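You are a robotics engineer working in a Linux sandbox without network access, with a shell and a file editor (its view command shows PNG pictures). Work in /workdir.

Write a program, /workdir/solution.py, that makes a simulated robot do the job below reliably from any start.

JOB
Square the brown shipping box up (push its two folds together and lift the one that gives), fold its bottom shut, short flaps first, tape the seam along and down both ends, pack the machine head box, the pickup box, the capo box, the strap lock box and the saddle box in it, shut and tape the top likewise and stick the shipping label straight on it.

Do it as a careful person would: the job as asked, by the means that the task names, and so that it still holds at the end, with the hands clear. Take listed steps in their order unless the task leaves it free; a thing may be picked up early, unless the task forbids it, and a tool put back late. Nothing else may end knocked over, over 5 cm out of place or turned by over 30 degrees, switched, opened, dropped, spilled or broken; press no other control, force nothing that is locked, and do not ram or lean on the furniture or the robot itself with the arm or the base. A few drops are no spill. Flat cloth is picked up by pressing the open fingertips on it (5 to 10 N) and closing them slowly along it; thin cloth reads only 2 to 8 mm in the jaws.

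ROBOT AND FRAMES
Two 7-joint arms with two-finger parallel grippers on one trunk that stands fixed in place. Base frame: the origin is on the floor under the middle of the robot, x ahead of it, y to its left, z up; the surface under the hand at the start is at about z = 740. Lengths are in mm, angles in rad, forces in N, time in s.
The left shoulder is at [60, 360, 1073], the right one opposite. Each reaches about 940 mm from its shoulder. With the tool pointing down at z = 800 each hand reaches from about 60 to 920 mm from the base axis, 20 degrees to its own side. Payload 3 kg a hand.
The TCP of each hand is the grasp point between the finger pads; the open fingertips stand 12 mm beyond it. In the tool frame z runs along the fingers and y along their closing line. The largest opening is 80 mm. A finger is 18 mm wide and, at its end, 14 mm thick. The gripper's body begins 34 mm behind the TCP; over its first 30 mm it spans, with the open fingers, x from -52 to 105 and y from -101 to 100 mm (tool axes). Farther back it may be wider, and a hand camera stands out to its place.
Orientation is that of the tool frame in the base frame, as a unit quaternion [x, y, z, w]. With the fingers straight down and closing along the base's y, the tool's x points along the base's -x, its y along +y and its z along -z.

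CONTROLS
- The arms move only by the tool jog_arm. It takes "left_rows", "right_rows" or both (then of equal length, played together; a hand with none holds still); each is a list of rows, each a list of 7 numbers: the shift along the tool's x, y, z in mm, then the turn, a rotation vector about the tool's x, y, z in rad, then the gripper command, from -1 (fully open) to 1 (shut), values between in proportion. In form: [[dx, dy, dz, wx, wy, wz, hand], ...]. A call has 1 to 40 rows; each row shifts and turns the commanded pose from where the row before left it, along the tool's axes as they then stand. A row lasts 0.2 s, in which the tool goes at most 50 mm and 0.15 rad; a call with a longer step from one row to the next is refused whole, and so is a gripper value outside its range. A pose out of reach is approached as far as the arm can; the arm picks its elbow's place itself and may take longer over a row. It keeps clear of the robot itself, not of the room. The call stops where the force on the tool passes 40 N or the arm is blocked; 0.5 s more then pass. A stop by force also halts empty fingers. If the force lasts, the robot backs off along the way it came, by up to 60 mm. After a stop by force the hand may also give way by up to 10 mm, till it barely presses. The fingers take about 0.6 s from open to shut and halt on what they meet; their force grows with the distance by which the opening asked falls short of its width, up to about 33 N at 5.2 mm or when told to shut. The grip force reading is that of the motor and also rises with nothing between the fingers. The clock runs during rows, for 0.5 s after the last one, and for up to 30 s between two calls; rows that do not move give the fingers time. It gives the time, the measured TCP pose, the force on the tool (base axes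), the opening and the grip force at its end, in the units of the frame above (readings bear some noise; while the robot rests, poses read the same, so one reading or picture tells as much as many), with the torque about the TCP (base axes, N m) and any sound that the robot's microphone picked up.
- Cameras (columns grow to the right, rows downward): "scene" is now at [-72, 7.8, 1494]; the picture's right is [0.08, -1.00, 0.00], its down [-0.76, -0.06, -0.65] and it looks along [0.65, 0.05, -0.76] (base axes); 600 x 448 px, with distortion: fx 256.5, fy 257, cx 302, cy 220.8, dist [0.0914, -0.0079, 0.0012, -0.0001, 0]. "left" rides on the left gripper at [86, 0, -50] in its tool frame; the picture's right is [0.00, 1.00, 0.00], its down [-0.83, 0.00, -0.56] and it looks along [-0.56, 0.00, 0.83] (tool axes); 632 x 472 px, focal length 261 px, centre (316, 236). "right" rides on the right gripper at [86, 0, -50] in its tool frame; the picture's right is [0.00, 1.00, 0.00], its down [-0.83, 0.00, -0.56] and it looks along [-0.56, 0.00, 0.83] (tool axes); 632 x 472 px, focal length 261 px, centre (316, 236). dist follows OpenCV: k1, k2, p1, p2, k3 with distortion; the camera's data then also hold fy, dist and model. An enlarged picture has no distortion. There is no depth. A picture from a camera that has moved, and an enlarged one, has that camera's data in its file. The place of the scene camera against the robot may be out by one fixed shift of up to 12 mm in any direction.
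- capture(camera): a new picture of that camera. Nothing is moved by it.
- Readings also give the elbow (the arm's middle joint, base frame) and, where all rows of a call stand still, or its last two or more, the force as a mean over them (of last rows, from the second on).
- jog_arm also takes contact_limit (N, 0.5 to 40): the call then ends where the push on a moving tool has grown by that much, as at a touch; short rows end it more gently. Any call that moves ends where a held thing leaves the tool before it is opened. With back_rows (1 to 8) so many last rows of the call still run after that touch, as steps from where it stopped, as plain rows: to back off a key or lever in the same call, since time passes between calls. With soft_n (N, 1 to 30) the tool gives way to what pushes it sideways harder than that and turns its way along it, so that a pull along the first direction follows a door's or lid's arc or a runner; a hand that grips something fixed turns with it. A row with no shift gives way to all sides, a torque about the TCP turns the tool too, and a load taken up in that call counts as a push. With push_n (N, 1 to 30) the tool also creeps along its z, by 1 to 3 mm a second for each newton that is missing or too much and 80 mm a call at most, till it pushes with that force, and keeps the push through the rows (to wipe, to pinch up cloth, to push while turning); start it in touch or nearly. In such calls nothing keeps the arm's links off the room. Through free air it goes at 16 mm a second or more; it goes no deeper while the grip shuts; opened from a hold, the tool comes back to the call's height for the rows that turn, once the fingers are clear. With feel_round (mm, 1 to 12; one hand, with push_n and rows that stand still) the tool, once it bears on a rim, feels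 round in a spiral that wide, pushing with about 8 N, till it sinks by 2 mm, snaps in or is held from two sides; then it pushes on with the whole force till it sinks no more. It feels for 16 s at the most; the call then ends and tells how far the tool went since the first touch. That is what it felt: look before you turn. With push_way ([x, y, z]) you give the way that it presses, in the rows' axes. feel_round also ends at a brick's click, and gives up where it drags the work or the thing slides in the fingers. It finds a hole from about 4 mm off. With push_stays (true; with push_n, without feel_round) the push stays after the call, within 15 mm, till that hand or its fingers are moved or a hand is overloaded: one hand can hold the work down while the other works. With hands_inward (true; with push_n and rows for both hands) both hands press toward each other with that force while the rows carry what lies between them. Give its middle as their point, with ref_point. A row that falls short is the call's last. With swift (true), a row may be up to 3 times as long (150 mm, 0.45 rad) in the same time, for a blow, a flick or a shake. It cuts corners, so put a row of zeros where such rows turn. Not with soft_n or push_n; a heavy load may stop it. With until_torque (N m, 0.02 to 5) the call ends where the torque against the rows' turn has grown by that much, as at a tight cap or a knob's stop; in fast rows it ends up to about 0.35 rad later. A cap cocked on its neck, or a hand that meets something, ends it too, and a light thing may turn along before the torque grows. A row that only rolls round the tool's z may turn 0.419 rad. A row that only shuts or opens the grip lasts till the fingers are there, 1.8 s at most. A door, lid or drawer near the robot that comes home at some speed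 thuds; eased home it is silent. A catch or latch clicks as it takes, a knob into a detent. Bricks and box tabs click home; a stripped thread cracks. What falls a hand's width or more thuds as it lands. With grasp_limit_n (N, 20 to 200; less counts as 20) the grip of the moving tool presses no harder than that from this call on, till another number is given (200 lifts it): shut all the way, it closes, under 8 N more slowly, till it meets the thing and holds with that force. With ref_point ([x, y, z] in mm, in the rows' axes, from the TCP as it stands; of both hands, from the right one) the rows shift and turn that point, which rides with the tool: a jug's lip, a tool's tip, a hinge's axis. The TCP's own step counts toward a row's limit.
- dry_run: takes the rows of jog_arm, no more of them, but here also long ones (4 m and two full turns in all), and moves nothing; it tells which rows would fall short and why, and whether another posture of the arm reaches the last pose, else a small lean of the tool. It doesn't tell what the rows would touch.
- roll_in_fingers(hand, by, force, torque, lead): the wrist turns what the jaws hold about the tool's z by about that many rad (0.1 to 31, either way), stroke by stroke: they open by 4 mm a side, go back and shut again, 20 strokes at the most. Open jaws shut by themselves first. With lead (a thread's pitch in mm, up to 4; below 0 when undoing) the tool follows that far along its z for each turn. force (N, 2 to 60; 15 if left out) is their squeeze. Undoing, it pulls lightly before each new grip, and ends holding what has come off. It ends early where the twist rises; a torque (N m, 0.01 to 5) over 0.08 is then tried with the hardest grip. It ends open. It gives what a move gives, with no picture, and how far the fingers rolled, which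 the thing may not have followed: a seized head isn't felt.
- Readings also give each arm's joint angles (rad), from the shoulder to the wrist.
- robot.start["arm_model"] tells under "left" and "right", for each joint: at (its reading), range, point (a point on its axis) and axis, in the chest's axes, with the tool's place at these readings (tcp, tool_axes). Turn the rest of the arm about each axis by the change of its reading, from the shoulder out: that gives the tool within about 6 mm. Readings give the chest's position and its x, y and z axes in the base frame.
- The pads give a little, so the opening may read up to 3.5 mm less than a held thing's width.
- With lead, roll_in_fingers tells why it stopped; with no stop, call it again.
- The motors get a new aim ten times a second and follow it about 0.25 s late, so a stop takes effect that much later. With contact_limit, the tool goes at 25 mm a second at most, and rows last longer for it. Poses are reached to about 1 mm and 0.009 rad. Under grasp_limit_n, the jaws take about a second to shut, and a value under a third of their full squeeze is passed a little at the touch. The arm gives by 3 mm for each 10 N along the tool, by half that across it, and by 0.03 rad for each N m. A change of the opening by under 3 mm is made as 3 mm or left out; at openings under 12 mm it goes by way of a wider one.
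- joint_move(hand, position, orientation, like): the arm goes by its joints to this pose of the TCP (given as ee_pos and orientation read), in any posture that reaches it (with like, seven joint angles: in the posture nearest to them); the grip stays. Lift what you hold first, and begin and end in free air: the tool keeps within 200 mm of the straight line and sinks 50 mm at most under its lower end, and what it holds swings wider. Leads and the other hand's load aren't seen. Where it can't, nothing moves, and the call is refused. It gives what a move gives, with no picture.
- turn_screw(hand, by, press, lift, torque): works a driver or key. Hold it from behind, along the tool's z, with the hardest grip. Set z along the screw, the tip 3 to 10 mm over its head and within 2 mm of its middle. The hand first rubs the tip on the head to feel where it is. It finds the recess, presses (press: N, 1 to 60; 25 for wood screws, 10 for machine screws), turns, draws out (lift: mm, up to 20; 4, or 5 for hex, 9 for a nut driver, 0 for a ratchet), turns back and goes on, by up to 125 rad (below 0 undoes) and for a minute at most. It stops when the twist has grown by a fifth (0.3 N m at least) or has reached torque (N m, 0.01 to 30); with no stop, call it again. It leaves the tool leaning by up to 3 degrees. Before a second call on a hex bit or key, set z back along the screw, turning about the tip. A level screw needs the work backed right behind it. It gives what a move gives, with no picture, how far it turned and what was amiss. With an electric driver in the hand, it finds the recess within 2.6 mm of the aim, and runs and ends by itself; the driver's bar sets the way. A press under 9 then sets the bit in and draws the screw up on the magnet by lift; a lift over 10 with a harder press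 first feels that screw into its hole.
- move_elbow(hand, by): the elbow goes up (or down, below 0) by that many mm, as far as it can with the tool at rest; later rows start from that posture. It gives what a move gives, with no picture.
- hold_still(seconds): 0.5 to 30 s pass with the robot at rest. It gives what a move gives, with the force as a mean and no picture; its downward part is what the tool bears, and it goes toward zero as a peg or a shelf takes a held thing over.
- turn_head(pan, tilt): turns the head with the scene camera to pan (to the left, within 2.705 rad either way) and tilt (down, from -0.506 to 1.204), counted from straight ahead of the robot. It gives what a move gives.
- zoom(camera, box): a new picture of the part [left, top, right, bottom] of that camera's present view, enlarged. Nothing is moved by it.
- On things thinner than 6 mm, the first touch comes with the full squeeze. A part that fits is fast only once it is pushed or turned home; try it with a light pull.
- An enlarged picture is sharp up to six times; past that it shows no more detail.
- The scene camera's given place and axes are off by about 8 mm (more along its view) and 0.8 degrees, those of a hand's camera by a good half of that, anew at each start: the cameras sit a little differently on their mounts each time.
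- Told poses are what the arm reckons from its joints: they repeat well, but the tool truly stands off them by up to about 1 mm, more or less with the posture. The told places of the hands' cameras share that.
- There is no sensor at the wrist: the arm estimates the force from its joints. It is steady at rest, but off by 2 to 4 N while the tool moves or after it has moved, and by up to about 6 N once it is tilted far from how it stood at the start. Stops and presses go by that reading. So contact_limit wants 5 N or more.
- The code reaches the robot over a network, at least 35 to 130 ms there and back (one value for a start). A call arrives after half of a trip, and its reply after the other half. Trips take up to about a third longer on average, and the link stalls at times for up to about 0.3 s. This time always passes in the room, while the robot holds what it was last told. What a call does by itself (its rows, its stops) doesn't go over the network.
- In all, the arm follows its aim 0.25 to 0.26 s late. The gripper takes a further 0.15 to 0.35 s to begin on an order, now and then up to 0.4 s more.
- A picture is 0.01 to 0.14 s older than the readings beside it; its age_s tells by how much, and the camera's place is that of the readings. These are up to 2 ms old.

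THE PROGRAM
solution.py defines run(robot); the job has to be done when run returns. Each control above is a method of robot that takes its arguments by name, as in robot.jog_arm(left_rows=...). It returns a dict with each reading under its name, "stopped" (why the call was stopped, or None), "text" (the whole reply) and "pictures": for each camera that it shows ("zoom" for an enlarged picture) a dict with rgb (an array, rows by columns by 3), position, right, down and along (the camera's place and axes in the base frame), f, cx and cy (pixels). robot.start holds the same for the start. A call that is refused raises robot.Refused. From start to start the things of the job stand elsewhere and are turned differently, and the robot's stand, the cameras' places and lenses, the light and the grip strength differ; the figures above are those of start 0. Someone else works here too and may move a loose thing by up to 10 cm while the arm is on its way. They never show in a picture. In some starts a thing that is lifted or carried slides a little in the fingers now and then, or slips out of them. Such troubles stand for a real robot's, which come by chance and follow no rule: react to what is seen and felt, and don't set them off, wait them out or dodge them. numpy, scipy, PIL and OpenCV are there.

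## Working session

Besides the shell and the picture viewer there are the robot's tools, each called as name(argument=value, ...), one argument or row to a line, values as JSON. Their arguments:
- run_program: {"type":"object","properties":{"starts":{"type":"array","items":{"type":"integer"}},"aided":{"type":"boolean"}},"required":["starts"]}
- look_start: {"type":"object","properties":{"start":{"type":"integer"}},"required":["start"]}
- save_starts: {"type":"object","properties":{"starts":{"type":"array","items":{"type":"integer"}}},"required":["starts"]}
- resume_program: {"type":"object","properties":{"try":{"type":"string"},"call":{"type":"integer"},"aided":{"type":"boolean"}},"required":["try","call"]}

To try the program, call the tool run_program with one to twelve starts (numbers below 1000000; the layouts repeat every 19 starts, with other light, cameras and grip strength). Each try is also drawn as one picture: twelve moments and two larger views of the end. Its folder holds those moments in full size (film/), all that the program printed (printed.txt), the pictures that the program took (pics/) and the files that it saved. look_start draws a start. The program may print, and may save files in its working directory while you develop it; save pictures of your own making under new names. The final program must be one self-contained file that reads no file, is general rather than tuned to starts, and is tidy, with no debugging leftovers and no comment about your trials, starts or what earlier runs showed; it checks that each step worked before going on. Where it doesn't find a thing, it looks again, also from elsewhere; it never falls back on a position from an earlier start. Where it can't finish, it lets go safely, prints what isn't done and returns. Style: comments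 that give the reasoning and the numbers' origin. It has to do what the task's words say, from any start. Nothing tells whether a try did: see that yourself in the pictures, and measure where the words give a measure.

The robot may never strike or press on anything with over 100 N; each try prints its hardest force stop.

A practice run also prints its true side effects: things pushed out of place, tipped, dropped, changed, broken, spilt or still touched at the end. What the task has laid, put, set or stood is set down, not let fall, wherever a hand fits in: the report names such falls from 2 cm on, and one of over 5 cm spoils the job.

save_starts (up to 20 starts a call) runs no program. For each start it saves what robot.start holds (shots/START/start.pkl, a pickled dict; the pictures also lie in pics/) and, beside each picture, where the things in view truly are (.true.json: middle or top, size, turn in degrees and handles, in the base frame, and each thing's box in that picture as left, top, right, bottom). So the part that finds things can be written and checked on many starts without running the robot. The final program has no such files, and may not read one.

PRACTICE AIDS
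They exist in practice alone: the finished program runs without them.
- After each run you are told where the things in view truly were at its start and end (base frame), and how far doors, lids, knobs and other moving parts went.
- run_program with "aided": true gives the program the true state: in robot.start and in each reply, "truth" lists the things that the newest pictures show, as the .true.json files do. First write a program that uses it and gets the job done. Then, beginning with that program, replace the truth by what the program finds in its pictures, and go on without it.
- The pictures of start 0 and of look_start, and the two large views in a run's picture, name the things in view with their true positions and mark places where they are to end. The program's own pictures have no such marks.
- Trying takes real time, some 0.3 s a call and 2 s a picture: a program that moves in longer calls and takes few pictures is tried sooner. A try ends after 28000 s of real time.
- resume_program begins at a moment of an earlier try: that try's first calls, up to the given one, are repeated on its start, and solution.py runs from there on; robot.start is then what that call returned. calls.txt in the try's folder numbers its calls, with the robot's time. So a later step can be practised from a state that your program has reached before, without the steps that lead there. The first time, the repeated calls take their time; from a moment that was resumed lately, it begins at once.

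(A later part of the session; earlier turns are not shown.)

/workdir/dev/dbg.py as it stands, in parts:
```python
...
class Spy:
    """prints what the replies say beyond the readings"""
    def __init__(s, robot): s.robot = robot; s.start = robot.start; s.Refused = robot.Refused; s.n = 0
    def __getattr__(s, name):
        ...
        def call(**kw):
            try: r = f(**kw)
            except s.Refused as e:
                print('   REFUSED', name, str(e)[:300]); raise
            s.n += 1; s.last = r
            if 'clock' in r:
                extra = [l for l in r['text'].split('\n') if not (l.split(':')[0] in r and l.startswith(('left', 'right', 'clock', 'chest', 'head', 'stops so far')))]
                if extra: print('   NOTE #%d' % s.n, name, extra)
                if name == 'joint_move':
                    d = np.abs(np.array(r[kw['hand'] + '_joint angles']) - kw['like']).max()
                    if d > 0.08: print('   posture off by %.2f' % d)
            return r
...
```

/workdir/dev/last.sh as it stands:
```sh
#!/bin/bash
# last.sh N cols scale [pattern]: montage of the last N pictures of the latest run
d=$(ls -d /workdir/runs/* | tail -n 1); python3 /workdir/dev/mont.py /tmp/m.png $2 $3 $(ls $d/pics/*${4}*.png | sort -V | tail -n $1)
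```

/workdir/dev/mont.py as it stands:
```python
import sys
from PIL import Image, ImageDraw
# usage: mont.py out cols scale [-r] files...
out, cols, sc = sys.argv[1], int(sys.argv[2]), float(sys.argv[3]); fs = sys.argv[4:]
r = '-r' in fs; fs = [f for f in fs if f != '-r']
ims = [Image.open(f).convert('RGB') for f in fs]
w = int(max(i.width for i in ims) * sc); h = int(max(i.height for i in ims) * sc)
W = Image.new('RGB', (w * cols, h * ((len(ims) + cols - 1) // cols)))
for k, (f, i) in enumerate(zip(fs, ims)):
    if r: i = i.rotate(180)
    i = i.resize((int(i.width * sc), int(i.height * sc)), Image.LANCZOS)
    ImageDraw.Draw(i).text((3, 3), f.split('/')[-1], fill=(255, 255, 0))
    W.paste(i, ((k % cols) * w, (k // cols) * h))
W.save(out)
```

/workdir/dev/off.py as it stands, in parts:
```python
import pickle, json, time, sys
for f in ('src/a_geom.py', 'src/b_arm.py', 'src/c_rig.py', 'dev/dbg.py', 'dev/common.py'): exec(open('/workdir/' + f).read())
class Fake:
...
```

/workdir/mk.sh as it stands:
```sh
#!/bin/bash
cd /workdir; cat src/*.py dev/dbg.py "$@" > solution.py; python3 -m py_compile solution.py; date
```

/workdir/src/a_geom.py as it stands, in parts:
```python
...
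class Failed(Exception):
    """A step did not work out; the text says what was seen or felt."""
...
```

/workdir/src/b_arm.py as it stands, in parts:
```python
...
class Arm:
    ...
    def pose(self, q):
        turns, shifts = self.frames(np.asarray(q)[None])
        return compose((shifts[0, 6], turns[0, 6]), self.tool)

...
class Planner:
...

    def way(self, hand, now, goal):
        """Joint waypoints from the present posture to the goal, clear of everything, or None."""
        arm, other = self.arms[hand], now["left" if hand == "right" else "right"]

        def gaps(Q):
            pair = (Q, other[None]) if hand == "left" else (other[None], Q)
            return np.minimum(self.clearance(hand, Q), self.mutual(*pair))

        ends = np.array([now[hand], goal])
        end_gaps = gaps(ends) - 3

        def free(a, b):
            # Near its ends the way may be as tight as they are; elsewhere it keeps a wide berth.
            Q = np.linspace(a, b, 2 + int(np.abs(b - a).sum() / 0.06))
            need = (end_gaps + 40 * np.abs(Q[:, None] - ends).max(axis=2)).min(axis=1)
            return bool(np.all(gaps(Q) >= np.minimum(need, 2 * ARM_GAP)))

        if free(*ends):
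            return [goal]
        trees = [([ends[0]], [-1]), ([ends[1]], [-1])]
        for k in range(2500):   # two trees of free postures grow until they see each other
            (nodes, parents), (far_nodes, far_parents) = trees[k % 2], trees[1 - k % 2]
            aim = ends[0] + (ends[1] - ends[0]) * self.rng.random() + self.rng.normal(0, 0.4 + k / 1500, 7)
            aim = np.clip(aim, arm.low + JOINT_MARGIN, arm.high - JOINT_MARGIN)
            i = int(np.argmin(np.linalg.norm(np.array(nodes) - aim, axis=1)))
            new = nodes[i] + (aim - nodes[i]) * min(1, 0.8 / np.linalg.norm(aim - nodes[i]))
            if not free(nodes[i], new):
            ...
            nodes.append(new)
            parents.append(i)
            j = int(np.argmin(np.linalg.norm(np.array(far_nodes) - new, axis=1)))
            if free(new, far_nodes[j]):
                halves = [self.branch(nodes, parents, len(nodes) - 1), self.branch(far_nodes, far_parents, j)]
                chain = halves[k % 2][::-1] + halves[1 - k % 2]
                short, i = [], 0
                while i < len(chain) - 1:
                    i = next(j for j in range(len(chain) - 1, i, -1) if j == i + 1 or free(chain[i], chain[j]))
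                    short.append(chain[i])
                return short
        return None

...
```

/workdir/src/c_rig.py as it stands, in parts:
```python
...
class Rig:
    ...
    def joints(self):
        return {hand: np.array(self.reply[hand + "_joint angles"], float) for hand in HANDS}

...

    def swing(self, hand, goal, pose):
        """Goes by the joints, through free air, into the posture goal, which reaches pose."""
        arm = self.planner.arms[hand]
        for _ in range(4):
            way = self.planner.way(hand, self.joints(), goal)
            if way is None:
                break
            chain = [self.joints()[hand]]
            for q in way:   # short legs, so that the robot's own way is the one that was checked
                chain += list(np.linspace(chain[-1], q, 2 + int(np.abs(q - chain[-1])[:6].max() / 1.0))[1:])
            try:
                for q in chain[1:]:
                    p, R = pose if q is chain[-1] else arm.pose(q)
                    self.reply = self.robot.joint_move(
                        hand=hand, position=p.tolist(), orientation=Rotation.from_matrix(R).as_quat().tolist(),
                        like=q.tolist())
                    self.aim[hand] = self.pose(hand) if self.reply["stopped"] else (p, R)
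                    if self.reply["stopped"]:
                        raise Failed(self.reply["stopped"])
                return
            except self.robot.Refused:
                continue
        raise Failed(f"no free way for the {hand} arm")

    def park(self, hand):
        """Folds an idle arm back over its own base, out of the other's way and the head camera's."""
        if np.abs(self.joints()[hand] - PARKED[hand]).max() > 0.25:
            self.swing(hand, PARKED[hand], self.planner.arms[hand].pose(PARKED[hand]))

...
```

resume_program(
  try="048_start6",
  call=295,
  aided=true,
)

```text
start 6: the program crashed; ended at 433 s after 9 calls; force stops 0; side effects: post label is still touched; picture: runs/049_start6/film.png
truly, at the start (base frame, mm): brown shipping box middle [535.0, 171.0, 742.0], turned -90.0 degrees; machine head box middle [726.0, 376.0, 759.0], turned -90.0 degrees; brown shipping box inside top [490.0, 171.0, 829.0], turned -90.0 degrees; pickup box middle [411.0, 440.0, 758.0], turned -83.0 degrees; capo box middle [594.0, 447.0, 754.0], turned -87.0 degrees; strap lock box middle [798.0, 248.0, 755.0], turned -62.0 degrees; saddle box middle [821.0, 36.0, 752.0], turned -68.0 degrees; shipping label middle [680.0, -380.0, 815.0], turned -90.0 degrees; brown shipping box back wall middle [535.0, -1.0, 752.0], turned to 178.0 degrees (shut 90.0, open 0.0); red tape gun middle [548.0, -216.0, 769.0], turned 2.0 degrees; brown shipping box back bottom flap middle [441.0, -1.0, 752.0], turned to 0.0 degrees (shut 90.0, open 0.0); brown shipping box back top flap middle [629.0, -1.0, 752.0], turned to 0.0 degrees (shut 90.0, open 0.0); brown shipping box left bottom flap middle [445.0, 200.0, 749.0], turned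 to 0.0 degrees (shut 90.0, open 0.0); brown shipping box front bottom flap middle [441.0, 171.0, 742.0], turned to 0.0 degrees (shut 90.0, open 0.0); brown shipping box left wall middle [535.0, 200.0, 749.0], turned to 2.0 degrees (shut 90.0, open 0.0); brown shipping box front top flap middle [629.0, 171.0, 742.0], turned to 0.0 degrees (shut 90.0, open 0.0)
truly, at the end (base frame, mm): brown shipping box middle [519.0, -27.0, 877.0], turned -3.0 degrees; machine head box middle [726.0, 376.0, 759.0], turned -90.0 degrees; brown shipping box inside top [525.0, 61.0, 922.0], turned -3.0 degrees; pickup box middle [411.0, 440.0, 758.0], turned -83.0 degrees; capo box middle [594.0, 447.0, 754.0], turned -87.0 degrees; strap lock box middle [798.0, 248.0, 755.0], turned -62.0 degrees; saddle box middle [821.0, 36.0, 752.0], turned -68.0 degrees; shipping label middle [560.0, -115.0, 1029.0], turned 144.0 degrees; brown shipping box front bottom flap middle [522.0, 17.0, 928.0], turned to 90.2 degrees (shut 90.0, open 0.0); brown shipping box right bottom flap middle [598.0, 57.0, 924.0], turned to 89.9 degrees (shut 90.0, open 0.0); brown shipping box left bottom flap middle [452.0, 65.0, 924.0], turned to 89.9 degrees (shut 90.0, open 0.0); brown shipping box back bottom flap middle [527.0, 105.0, 928.0], turned to 90.2 degrees (shut 90.0, open 0.0); brown shipping box right wall middle [641.0, 54.0, 877.0], turned to 89.9 degrees (shut 90.0, open 0.0); brown shipping box left wall middle [408.0, 68.0, 877.0], turned to 89.9 degrees (shut 90.0, open 0.0); brown shipping box front top flap middle [519.0, -26.0, 783.0], turned to 1.1 degrees (shut 90.0, open 0.0); brown shipping box back wall middle [530.0, 149.0, 877.0], turned to 90.1 degrees (shut 90.0, open 0.0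)
truly, parts that move: brown shipping box back wall turns from 90 (shut) to 0 (open) degrees: 178 at the start, 90.1 to 178 on the way, 90.1 at the end; brown shipping box back bottom flap turns from 90 (shut) to 0 (open) degrees: 0 at the start, 0 to 90.2 on the way, 90.2 at the end; brown shipping box back top flap turns from 90 (shut) to 0 (open) degrees: 0 at the start, 0 to 0 on the way, 0 at the end; brown shipping box left bottom flap turns from 90 (shut) to 0 (open) degrees: 0 at the start, 0 to 89.9 on the way, 89.9 at the end; brown shipping box front bottom flap turns from 90 (shut) to 0 (open) degrees: 0 at the start, 0 to 90.2 on the way, 90.2 at the end; brown shipping box left wall turns from 90 (shut) to 0 (open) degrees: 2 at the start, 2 to 89.9 on the way, 89.9 at the end; brown shipping box front top flap turns from 90 (shut) to 0 (open) degrees: 0 at the start, 0 to 1.1 on the way, 1.1 at the end; brown shipping box left top flap turns from 90 (shut) to 0 (open) degrees: -1 at the start, -1 to -1 on the way, -1 at the end
   REFUSED joint_move it found no way there; nothing moved
   REFUSED joint_move it found no way there; nothing moved
   REFUSED joint_move it found no way there; nothing moved
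   REFUSED joint_move it found no way there; nothing moved
Traceback (most recent call last):
  File "solution.py", line 624, in run
    g.park('left'); g.ready({'right': path + away}, ['carton'])
                    ~~~~~~~^^^^^^^^^^^^^^^^^^^^^^^^^^^^^^^^^^^^
  File "solution.py", line 581, in ready_why
    try: _ready(g, paths, touch, stay)
         ~~~~~~^^^^^^^^^^^^^^^^^^^^^^^
  File "solution.py", line 468, in ready
    self.enter(paths, tracks, stay)
    ~~~~~~~~~~^^^^^^^^^^^^^^^^^^^^^
  File "solution.py", line 478, in enter
    self.swing(hand, tracks[hand][0], paths[hand][0])
    ~~~~~~~~~~^^^^^^^^^^^^^^^^^^^^^^^^^^^^^^^^^^^^^^^
  File "solution.py", line 456, in swing
    raise Failed(f"no free way for the {hand} arm")
<run_path>.Failed: no free way for the right arm
```

```bash
cd /workdir; tail -12 runs/049_start6/calls.txt; python3 dev/mont.py /tmp/m.png 2 1 $(ls runs/049_start6/film/*.png | sort -V | tail -n 2); ls runs | tail -3
```

```text
289 415.8 s hold_still
290 415.8 s capture
291 415.9 s zoom
292 419.5 s jog_arm
293 420.5 s hold_still
294 420.6 s capture
295 420.7 s zoom
296 423.5 s joint_move
297 425.4 s joint_move
298 427.4 s joint_move
299 429.9 s joint_move
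300 432.4 s joint_move
047_start6
048_start6
049_start6
```

View /tmp/m.png

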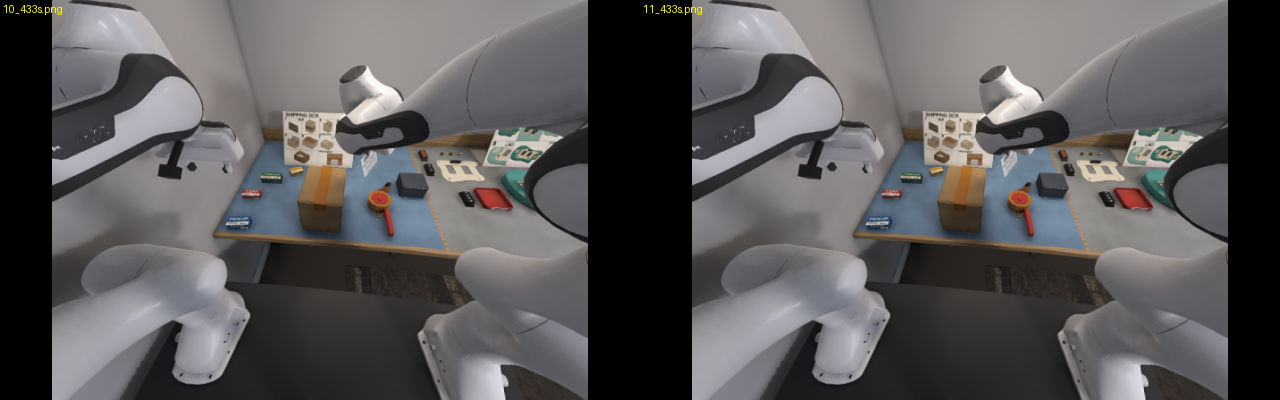

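```bash
cd /workdir; python3 - <<'EOF'
s=open('src/c_rig.py').read()
a=s.index("    def swing("); b=s.index("    def park(")
s=s[:a]+'''    def leg(self, hand, q, pose=None, splits=2):
        """One joint move to the posture q; a move that the robot refuses is tried in halves."""
        p, R = pose or self.planner.arms[hand].pose(q)
        try:
            self.reply = self.robot.joint_move(hand=hand, position=p.tolist(), like=q.tolist(),
                                               orientation=Rotation.from_matrix(R).as_quat().tolist())
        except self.robot.Refused:
            return (splits > 0 and self.leg(hand, (self.joints()[hand] + q) / 2, None, splits - 1)
                    and self.leg(hand, q, pose, splits - 1))
        self.aim[hand] = self.pose(hand) if self.reply["stopped"] else (p, R)
        if self.reply["stopped"]:
            raise Failed(self.reply["stopped"])
        return True

    def swing(self, hand, goal, pose):
        """Goes by the joints, through free air, into the posture goal, which reaches pose."""
        for attempt in range(5):
            way = self.planner.way(hand, self.joints(), goal, direct=attempt == 0)
            if way is None:
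                break
            chain = [self.joints()[hand]]
            for q in way:   # short legs, so that the robot's own way is the one that was checked
                chain += list(np.linspace(chain[-1], q, 2 + int(np.abs(q - chain[-1])[:6].max() / 1.0))[1:])
            if all(self.leg(hand, q, pose if q is chain[-1] else None) for q in chain[1:]):
                return
        raise Failed(f"no free way for the {hand} arm")

'''+s[b:]
open('src/c_rig.py','w').write(s)
s=open('src/b_arm.py').read()
s=s.replace('''    def way(self, hand, now, goal):
        """Joint waypoints from the present posture to the goal, clear of everything, or None."""''','''    def way(self, hand, now, goal, direct=True):
        """Joint waypoints from the present posture to the goal, clear of everything, or None."""''')
s=s.replace("        if free(*ends):\n","        if direct and free(*ends):\n")
s=s.replace("next(j for j in range(len(chain) - 1, i, -1) if j == i + 1 or free(chain[i], chain[j]))","next(j for j in range(len(chain) - 1 - (i == 0), i, -1)\n                             if j == i + 1 or free(chain[i], chain[j]))")
open('src/b_arm.py','w').write(s)
s=open('dev/dbg.py').read()
s=s.replace("print('   REFUSED', name, str(e)[:300]); raise","print('   REFUSED', name, str(e)[:300], *([np.round(s.lastj[kw['hand'] + '_joint angles'], 2).tolist(), np.round(kw['like'], 2).tolist(), np.round(kw['position'])] if name == 'joint_move' else [])); raise")
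s=s.replace("s.Refused = robot.Refused; s.n = 0","s.Refused = robot.Refused; s.n = 0; s.lastj = robot.start")
s=s.replace("            if 'clock' in r:\n","            if 'left_joint angles' in r: s.lastj = r\n            if 'clock' in r:\n")
open('dev/dbg.py','w').write(s)
EOF
./mk.sh dev/common.py dev/e24.py
```

```text
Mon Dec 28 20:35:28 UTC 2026
```

resume_program(
  try="048_start6",
  call=295,
  aided=true,
)

```text
start 6: the program ran to its end; ended at 473 s after 52 calls; force stops 0; side effects: none; picture: runs/050_start6/film.png
truly, at the start (base frame, mm): brown shipping box middle [535.0, 171.0, 742.0], turned -90.0 degrees; machine head box middle [726.0, 376.0, 759.0], turned -90.0 degrees; brown shipping box inside top [490.0, 171.0, 829.0], turned -90.0 degrees; pickup box middle [411.0, 440.0, 758.0], turned -83.0 degrees; capo box middle [594.0, 447.0, 754.0], turned -87.0 degrees; strap lock box middle [798.0, 248.0, 755.0], turned -62.0 degrees; saddle box middle [821.0, 36.0, 752.0], turned -68.0 degrees; shipping label middle [680.0, -380.0, 815.0], turned -90.0 degrees; brown shipping box back wall middle [535.0, -1.0, 752.0], turned to 178.0 degrees (shut 90.0, open 0.0); red tape gun middle [548.0, -216.0, 769.0], turned 2.0 degrees; brown shipping box back bottom flap middle [441.0, -1.0, 752.0], turned to 0.0 degrees (shut 90.0, open 0.0); brown shipping box back top flap middle [629.0, -1.0, 752.0], turned to 0.0 degrees (shut 90.0, open 0.0); brown shipping box left bottom flap middle [445.0, 200.0, 749.0], turned to 0.0 degrees (shut 90.0, open 0.0); brown shipping box front bottom flap middle [441.0, 171.0, 742.0], turned to 0.0 degrees (shut 90.0, open 0.0); brown shipping box left wall middle [535.0, 200.0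, 749.0], turned to 2.0 degrees (shut 90.0, open 0.0); brown shipping box front top flap middle [629.0, 171.0, 742.0], turned to 0.0 degrees (shut 90.0, open 0.0)
truly, at the end (base frame, mm): brown shipping box middle [519.0, -27.0, 877.0], turned -3.0 degrees; machine head box middle [726.0, 376.0, 759.0], turned -90.0 degrees; brown shipping box inside top [524.0, 60.0, 922.0], turned -3.0 degrees; pickup box middle [411.0, 440.0, 758.0], turned -83.0 degrees; capo box middle [594.0, 447.0, 754.0], turned -87.0 degrees; strap lock box middle [798.0, 248.0, 755.0], turned -62.0 degrees; shipping label middle [525.0, 61.0, 931.0], turned -93.0 degrees; brown shipping box left bottom flap middle [451.0, 65.0, 924.0], turned to 89.9 degrees (shut 90.0, open 0.0); brown shipping box back bottom flap middle [527.0, 104.0, 928.0], turned to 90.2 degrees (shut 90.0, open 0.0); brown shipping box front bottom flap middle [522.0, 16.0, 928.0], turned to 90.2 degrees (shut 90.0, open 0.0); brown shipping box left wall middle [408.0, 67.0, 877.0], turned to 89.9 degrees (shut 90.0, open 0.0); brown shipping box back wall middle [530.0, 148.0, 877.0], turned to 90.1 degrees (shut 90.0, open 0.0); brown shipping box right bottom flap middle [597.0, 56.0, 924.0], turned to 89.9 degrees (shut 90.0, open 0.0); brown shipping box right wall middle [641.0, 54.0, 877.0], turned to 89.9 degrees (shut 90.0, open 0.0); brown shipping box back top flap middle [529.0, 147.0, 783.0], turned to 1.2 degrees (shut 90.0, open 0.0); brown shipping box left top flap middle [407.0, 67.0, 787.0], turned to -1.0 degrees (shut 90.0, open 0.0)
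truly, parts that move: brown shipping box back wall turns from 90 (shut) to 0 (open) degrees: 178 at the start, 90.1 to 178 on the way, 90.1 at the end; brown shipping box back bottom flap turns from 90 (shut) to 0 (open) degrees: 0 at the start, 0 to 90.2 on the way, 90.2 at the end; brown shipping box back top flap turns from 90 (shut) to 0 (open) degrees: 0 at the start, 0 to 1.4 on the way, 1.2 at the end; brown shipping box left bottom flap turns from 90 (shut) to 0 (open) degrees: 0 at the start, 0 to 89.9 on the way, 89.9 at the end; brown shipping box front bottom flap turns from 90 (shut) to 0 (open) degrees: 0 at the start, 0 to 90.2 on the way, 90.2 at the end; brown shipping box left wall turns from 90 (shut) to 0 (open) degrees: 2 at the start, 2 to 89.9 on the way, 89.9 at the end; brown shipping box front top flap turns from 90 (shut) to 0 (open) degrees: 0 at the start, 0 to 0 on the way, 0 at the end; brown shipping box left top flap turns from 90 (shut) to 0 (open) degrees: -1 at the start, -1 to -1 on the way, -1 at the end
   REFUSED joint_move it found no way there; nothing moved [-0.94, -0.16, 1.5, 2.09, -0.26, 1.04, -1.81] [-0.52, 0.37, 1.48, 2.05, -1.22, 0.99, -3.07] [ 521.   61. 1093.]
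lay 1 [ 0.6 -0.3 -2.2] 0.3 {'centre': [552.0, 60.0, 981.0], 'yaw': -94.0, 'tilt': 59, 'foot_top_z': [933.0, 1029.0]}
lay 2 [ 1.1 -0.3 -0.8] 0.3 {'centre': [554.0, 60.0, 976.0], 'yaw': -94.0, 'tilt': 56, 'foot_top_z': [930.0, 1022.0]}
lay 3 [ 1.3  0.1 -1.1] 0.3 {'centre': [546.0, 60.0, 968.0], 'yaw': -93.0, 'tilt': 43, 'foot_top_z': [930.0, 1007.0]}
lay 4 [ 0.8  0.1 -1. ] 0.3 {'centre': [540.0, 60.0, 957.0], 'yaw': -93.0, 'tilt': 27, 'foot_top_z': [930.0, 984.0]}
lay 5 [ 1.2 -0.3 -0.7] 0.3 {'centre': [535.0, 61.0, 948.0], 'yaw': -93.0, 'tilt': 4, 'foot_top_z': [930.0, 966.0]}
lay 6 [ 1.2  0.  17.4] 1.0 {'centre': [534.0, 62.0, 946.0], 'yaw': -93.0, 'tilt': 0, 'foot_top_z': [930.0, 962.0]}
open [ 0.5  0.3 -1.1] 20.5 {'centre': [528.0, 63.0, 945.0], 'yaw': -94.0, 'tilt': 0, 'foot_top_z': [930.0, 960.0]}
away [ 0.7  0.1 -1.2] 20.5 {'centre': [526.0, 61.0, 937.0], 'yaw': -93.0, 'tilt': 0, 'foot_top_z': [930.0, 945.0]}
away [ 0.5 -0.4 -1.1] 20.5 {'centre': [525.0, 61.0, 931.0], 'yaw': -93.0, 'tilt': 0, 'foot_top_z': [930.0, 931.0]}
away [-0.4  0.1 -0.7] 20.5 {'centre': [525.0, 61.0, 931.0], 'yaw': -93.0, 'tilt': 0, 'foot_top_z': [930.0, 931.0]}
```

```bash
cd /workdir
dev/last.sh 6 3 0.6 zoom
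```

```text
(no output)
```

View /tmp/m.png

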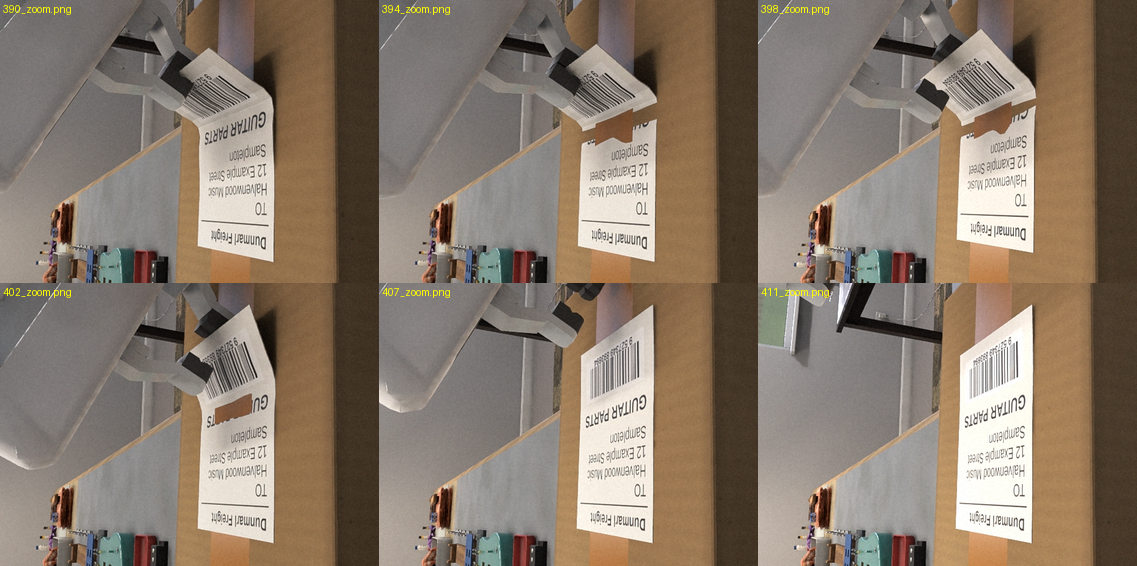

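```bash
cd /workdir; ls runs/0{12,13,28,29,30,31,32,33,34,35,36,37,38}_start*/pics | grep -v json | grep -E "runs|right|left" | tr '\n' ' '; python3 -c "
import cv2; print(cv2.__version__, hasattr(cv2,'SIFT_create'))"; cat dev/ortho.py dev/pics.py dev/mont.py
```

```text
runs/012_start6/pics: 025_right.png 038_left.png 052_left.png 058_left.png 065_left.png 075_left.png 079_left.png 083_left.png 088_left.png 092_left.png 097_left.png runs/013_start6/pics: 026_right.png runs/028_start6/pics: runs/029_start6/pics: runs/030_start6/pics: 206_right.png 219_right.png 226_right.png 230_right.png runs/031_start6/pics: 245_left.png runs/032_start6/pics: runs/033_start6/pics: 236_left.png runs/034_start6/pics: 208_left.png runs/035_start6/pics: runs/036_start6/pics: runs/037_start6/pics: 233_left.png runs/038_start6/pics: 4.12.0 True
import sys, pickle; sys.path.insert(0,'/workdir/dev')
from base import *
def ortho(pic, x0, x1, y0, y1, res, z=740.):
    xs = np.arange(x1, x0, -res); ys = np.arange(y1, y0, -res)
    X, Y = np.meshgrid(xs, ys, indexing='ij')
    P = np.stack([X.ravel(), Y.ravel(), np.full(X.size, z)], 1)
    uv = project(pic, P).astype(np.float32)
    uv[(P - pic['position']) @ pic['along'] < 10] = -10
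    uv = uv.reshape(*X.shape, 2)
    return cv2.remap(pic['rgb'], uv[..., 0] - .5, uv[..., 1] - .5, cv2.INTER_LINEAR)
if __name__ == '__main__':
    ims = []
    for s in range(19):
        d = pickle.load(open(f'/workdir/shots/{s}/start.pkl', 'rb'))
        im = ortho(d['pictures']['scene'], 150, 1150, -600, 800, 4).copy()
        for x in range(200, 1150, 200): cv2.line(im, (0, (1150-x)//4), (350, (1150-x)//4), (255,255,0), 1)
        for y in range(-400, 800, 200): cv2.line(im, ((800-y)//4, 0), ((800-y)//4, 250), (255,255,0) if y else (255,0,0), 1)
        cv2.putText(im, str(s), (3, 20), 0, .7, (255,255,255), 2); ims.append(im)
        print(s, d['left_ee_pos'], d['right_ee_pos'], d['head pan, tilt'], d['pictures']['scene']['position'], d['pictures']['scene']['f'], d['pictures']['left']['f'], d['pictures']['right']['f'], d['pictures']['left']['rgb'].shape)
    ims.append(ims[0]*0)
    Image.fromarray(np.vstack([np.hstack(ims[i*5:i*5+5]) for i in range(4)])).save('/tmp/a.png')
import json, numpy as np, cv2
from PIL import Image
def load(path):
    d = json.load(open(path.replace('.png', '.json')))
    p = {k: (np.array(v, float) if isinstance(v, list) else v) for k, v in d.items()}
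    p['rgb'] = np.array(Image.open(path).convert('RGB')); return p
import sys
from PIL import Image, ImageDraw
# usage: mont.py out cols scale [-r] files...
out, cols, sc = sys.argv[1], int(sys.argv[2]), float(sys.argv[3]); fs = sys.argv[4:]
r = '-r' in fs; fs = [f for f in fs if f != '-r']
ims = [Image.open(f).convert('RGB') for f in fs]
w = int(max(i.width for i in ims) * sc); h = int(max(i.height for i in ims) * sc)
W = Image.new('RGB', (w * cols, h * ((len(ims) + cols - 1) // cols)))
for k, (f, i) in enumerate(zip(fs, ims)):
    if r: i = i.rotate(180)
    i = i.resize((int(i.width * sc), int(i.height * sc)), Image.LANCZOS)
    ImageDraw.Draw(i).text((3, 3), f.split('/')[-1], fill=(255, 255, 0))
    W.paste(i, ((k % cols) * w, (k // cols) * h))
W.save(out)
```

```bash
cd /workdir; python3 dev/mont.py /tmp/m.png 3 0.8 runs/013_start6/pics/026_right.png runs/030_start6/pics/206_right.png runs/037_start6/pics/233_left.png runs/034_start6/pics/208_left.png shots/6/pics/000_right.png shots/6/pics/000_left.png; cat shots/6/pics/000_right.json; echo; cat runs/042_start6/pics/315_zoom.json
```

```text
{"position": [442.1, -86.9, 1048.9], "right": [0.0021, 1.0, -0.0002], "down": [0.8274, -0.0016, 0.5616], "along": [0.5616, -0.0013, -0.8274], "f": 260.9, "cx": 316.0, "cy": 236.0, "age_s": 0.103}
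{"position": [-69.0, 10.1, 1498.6], "right": [0.1068, -0.9943, 0.0], "down": [-0.7215, -0.0775, -0.688], "along": [0.6841, 0.0735, -0.7257], "f": 1303.9, "cx": 282.3, "cy": 237.0, "age_s": 0.114}
```

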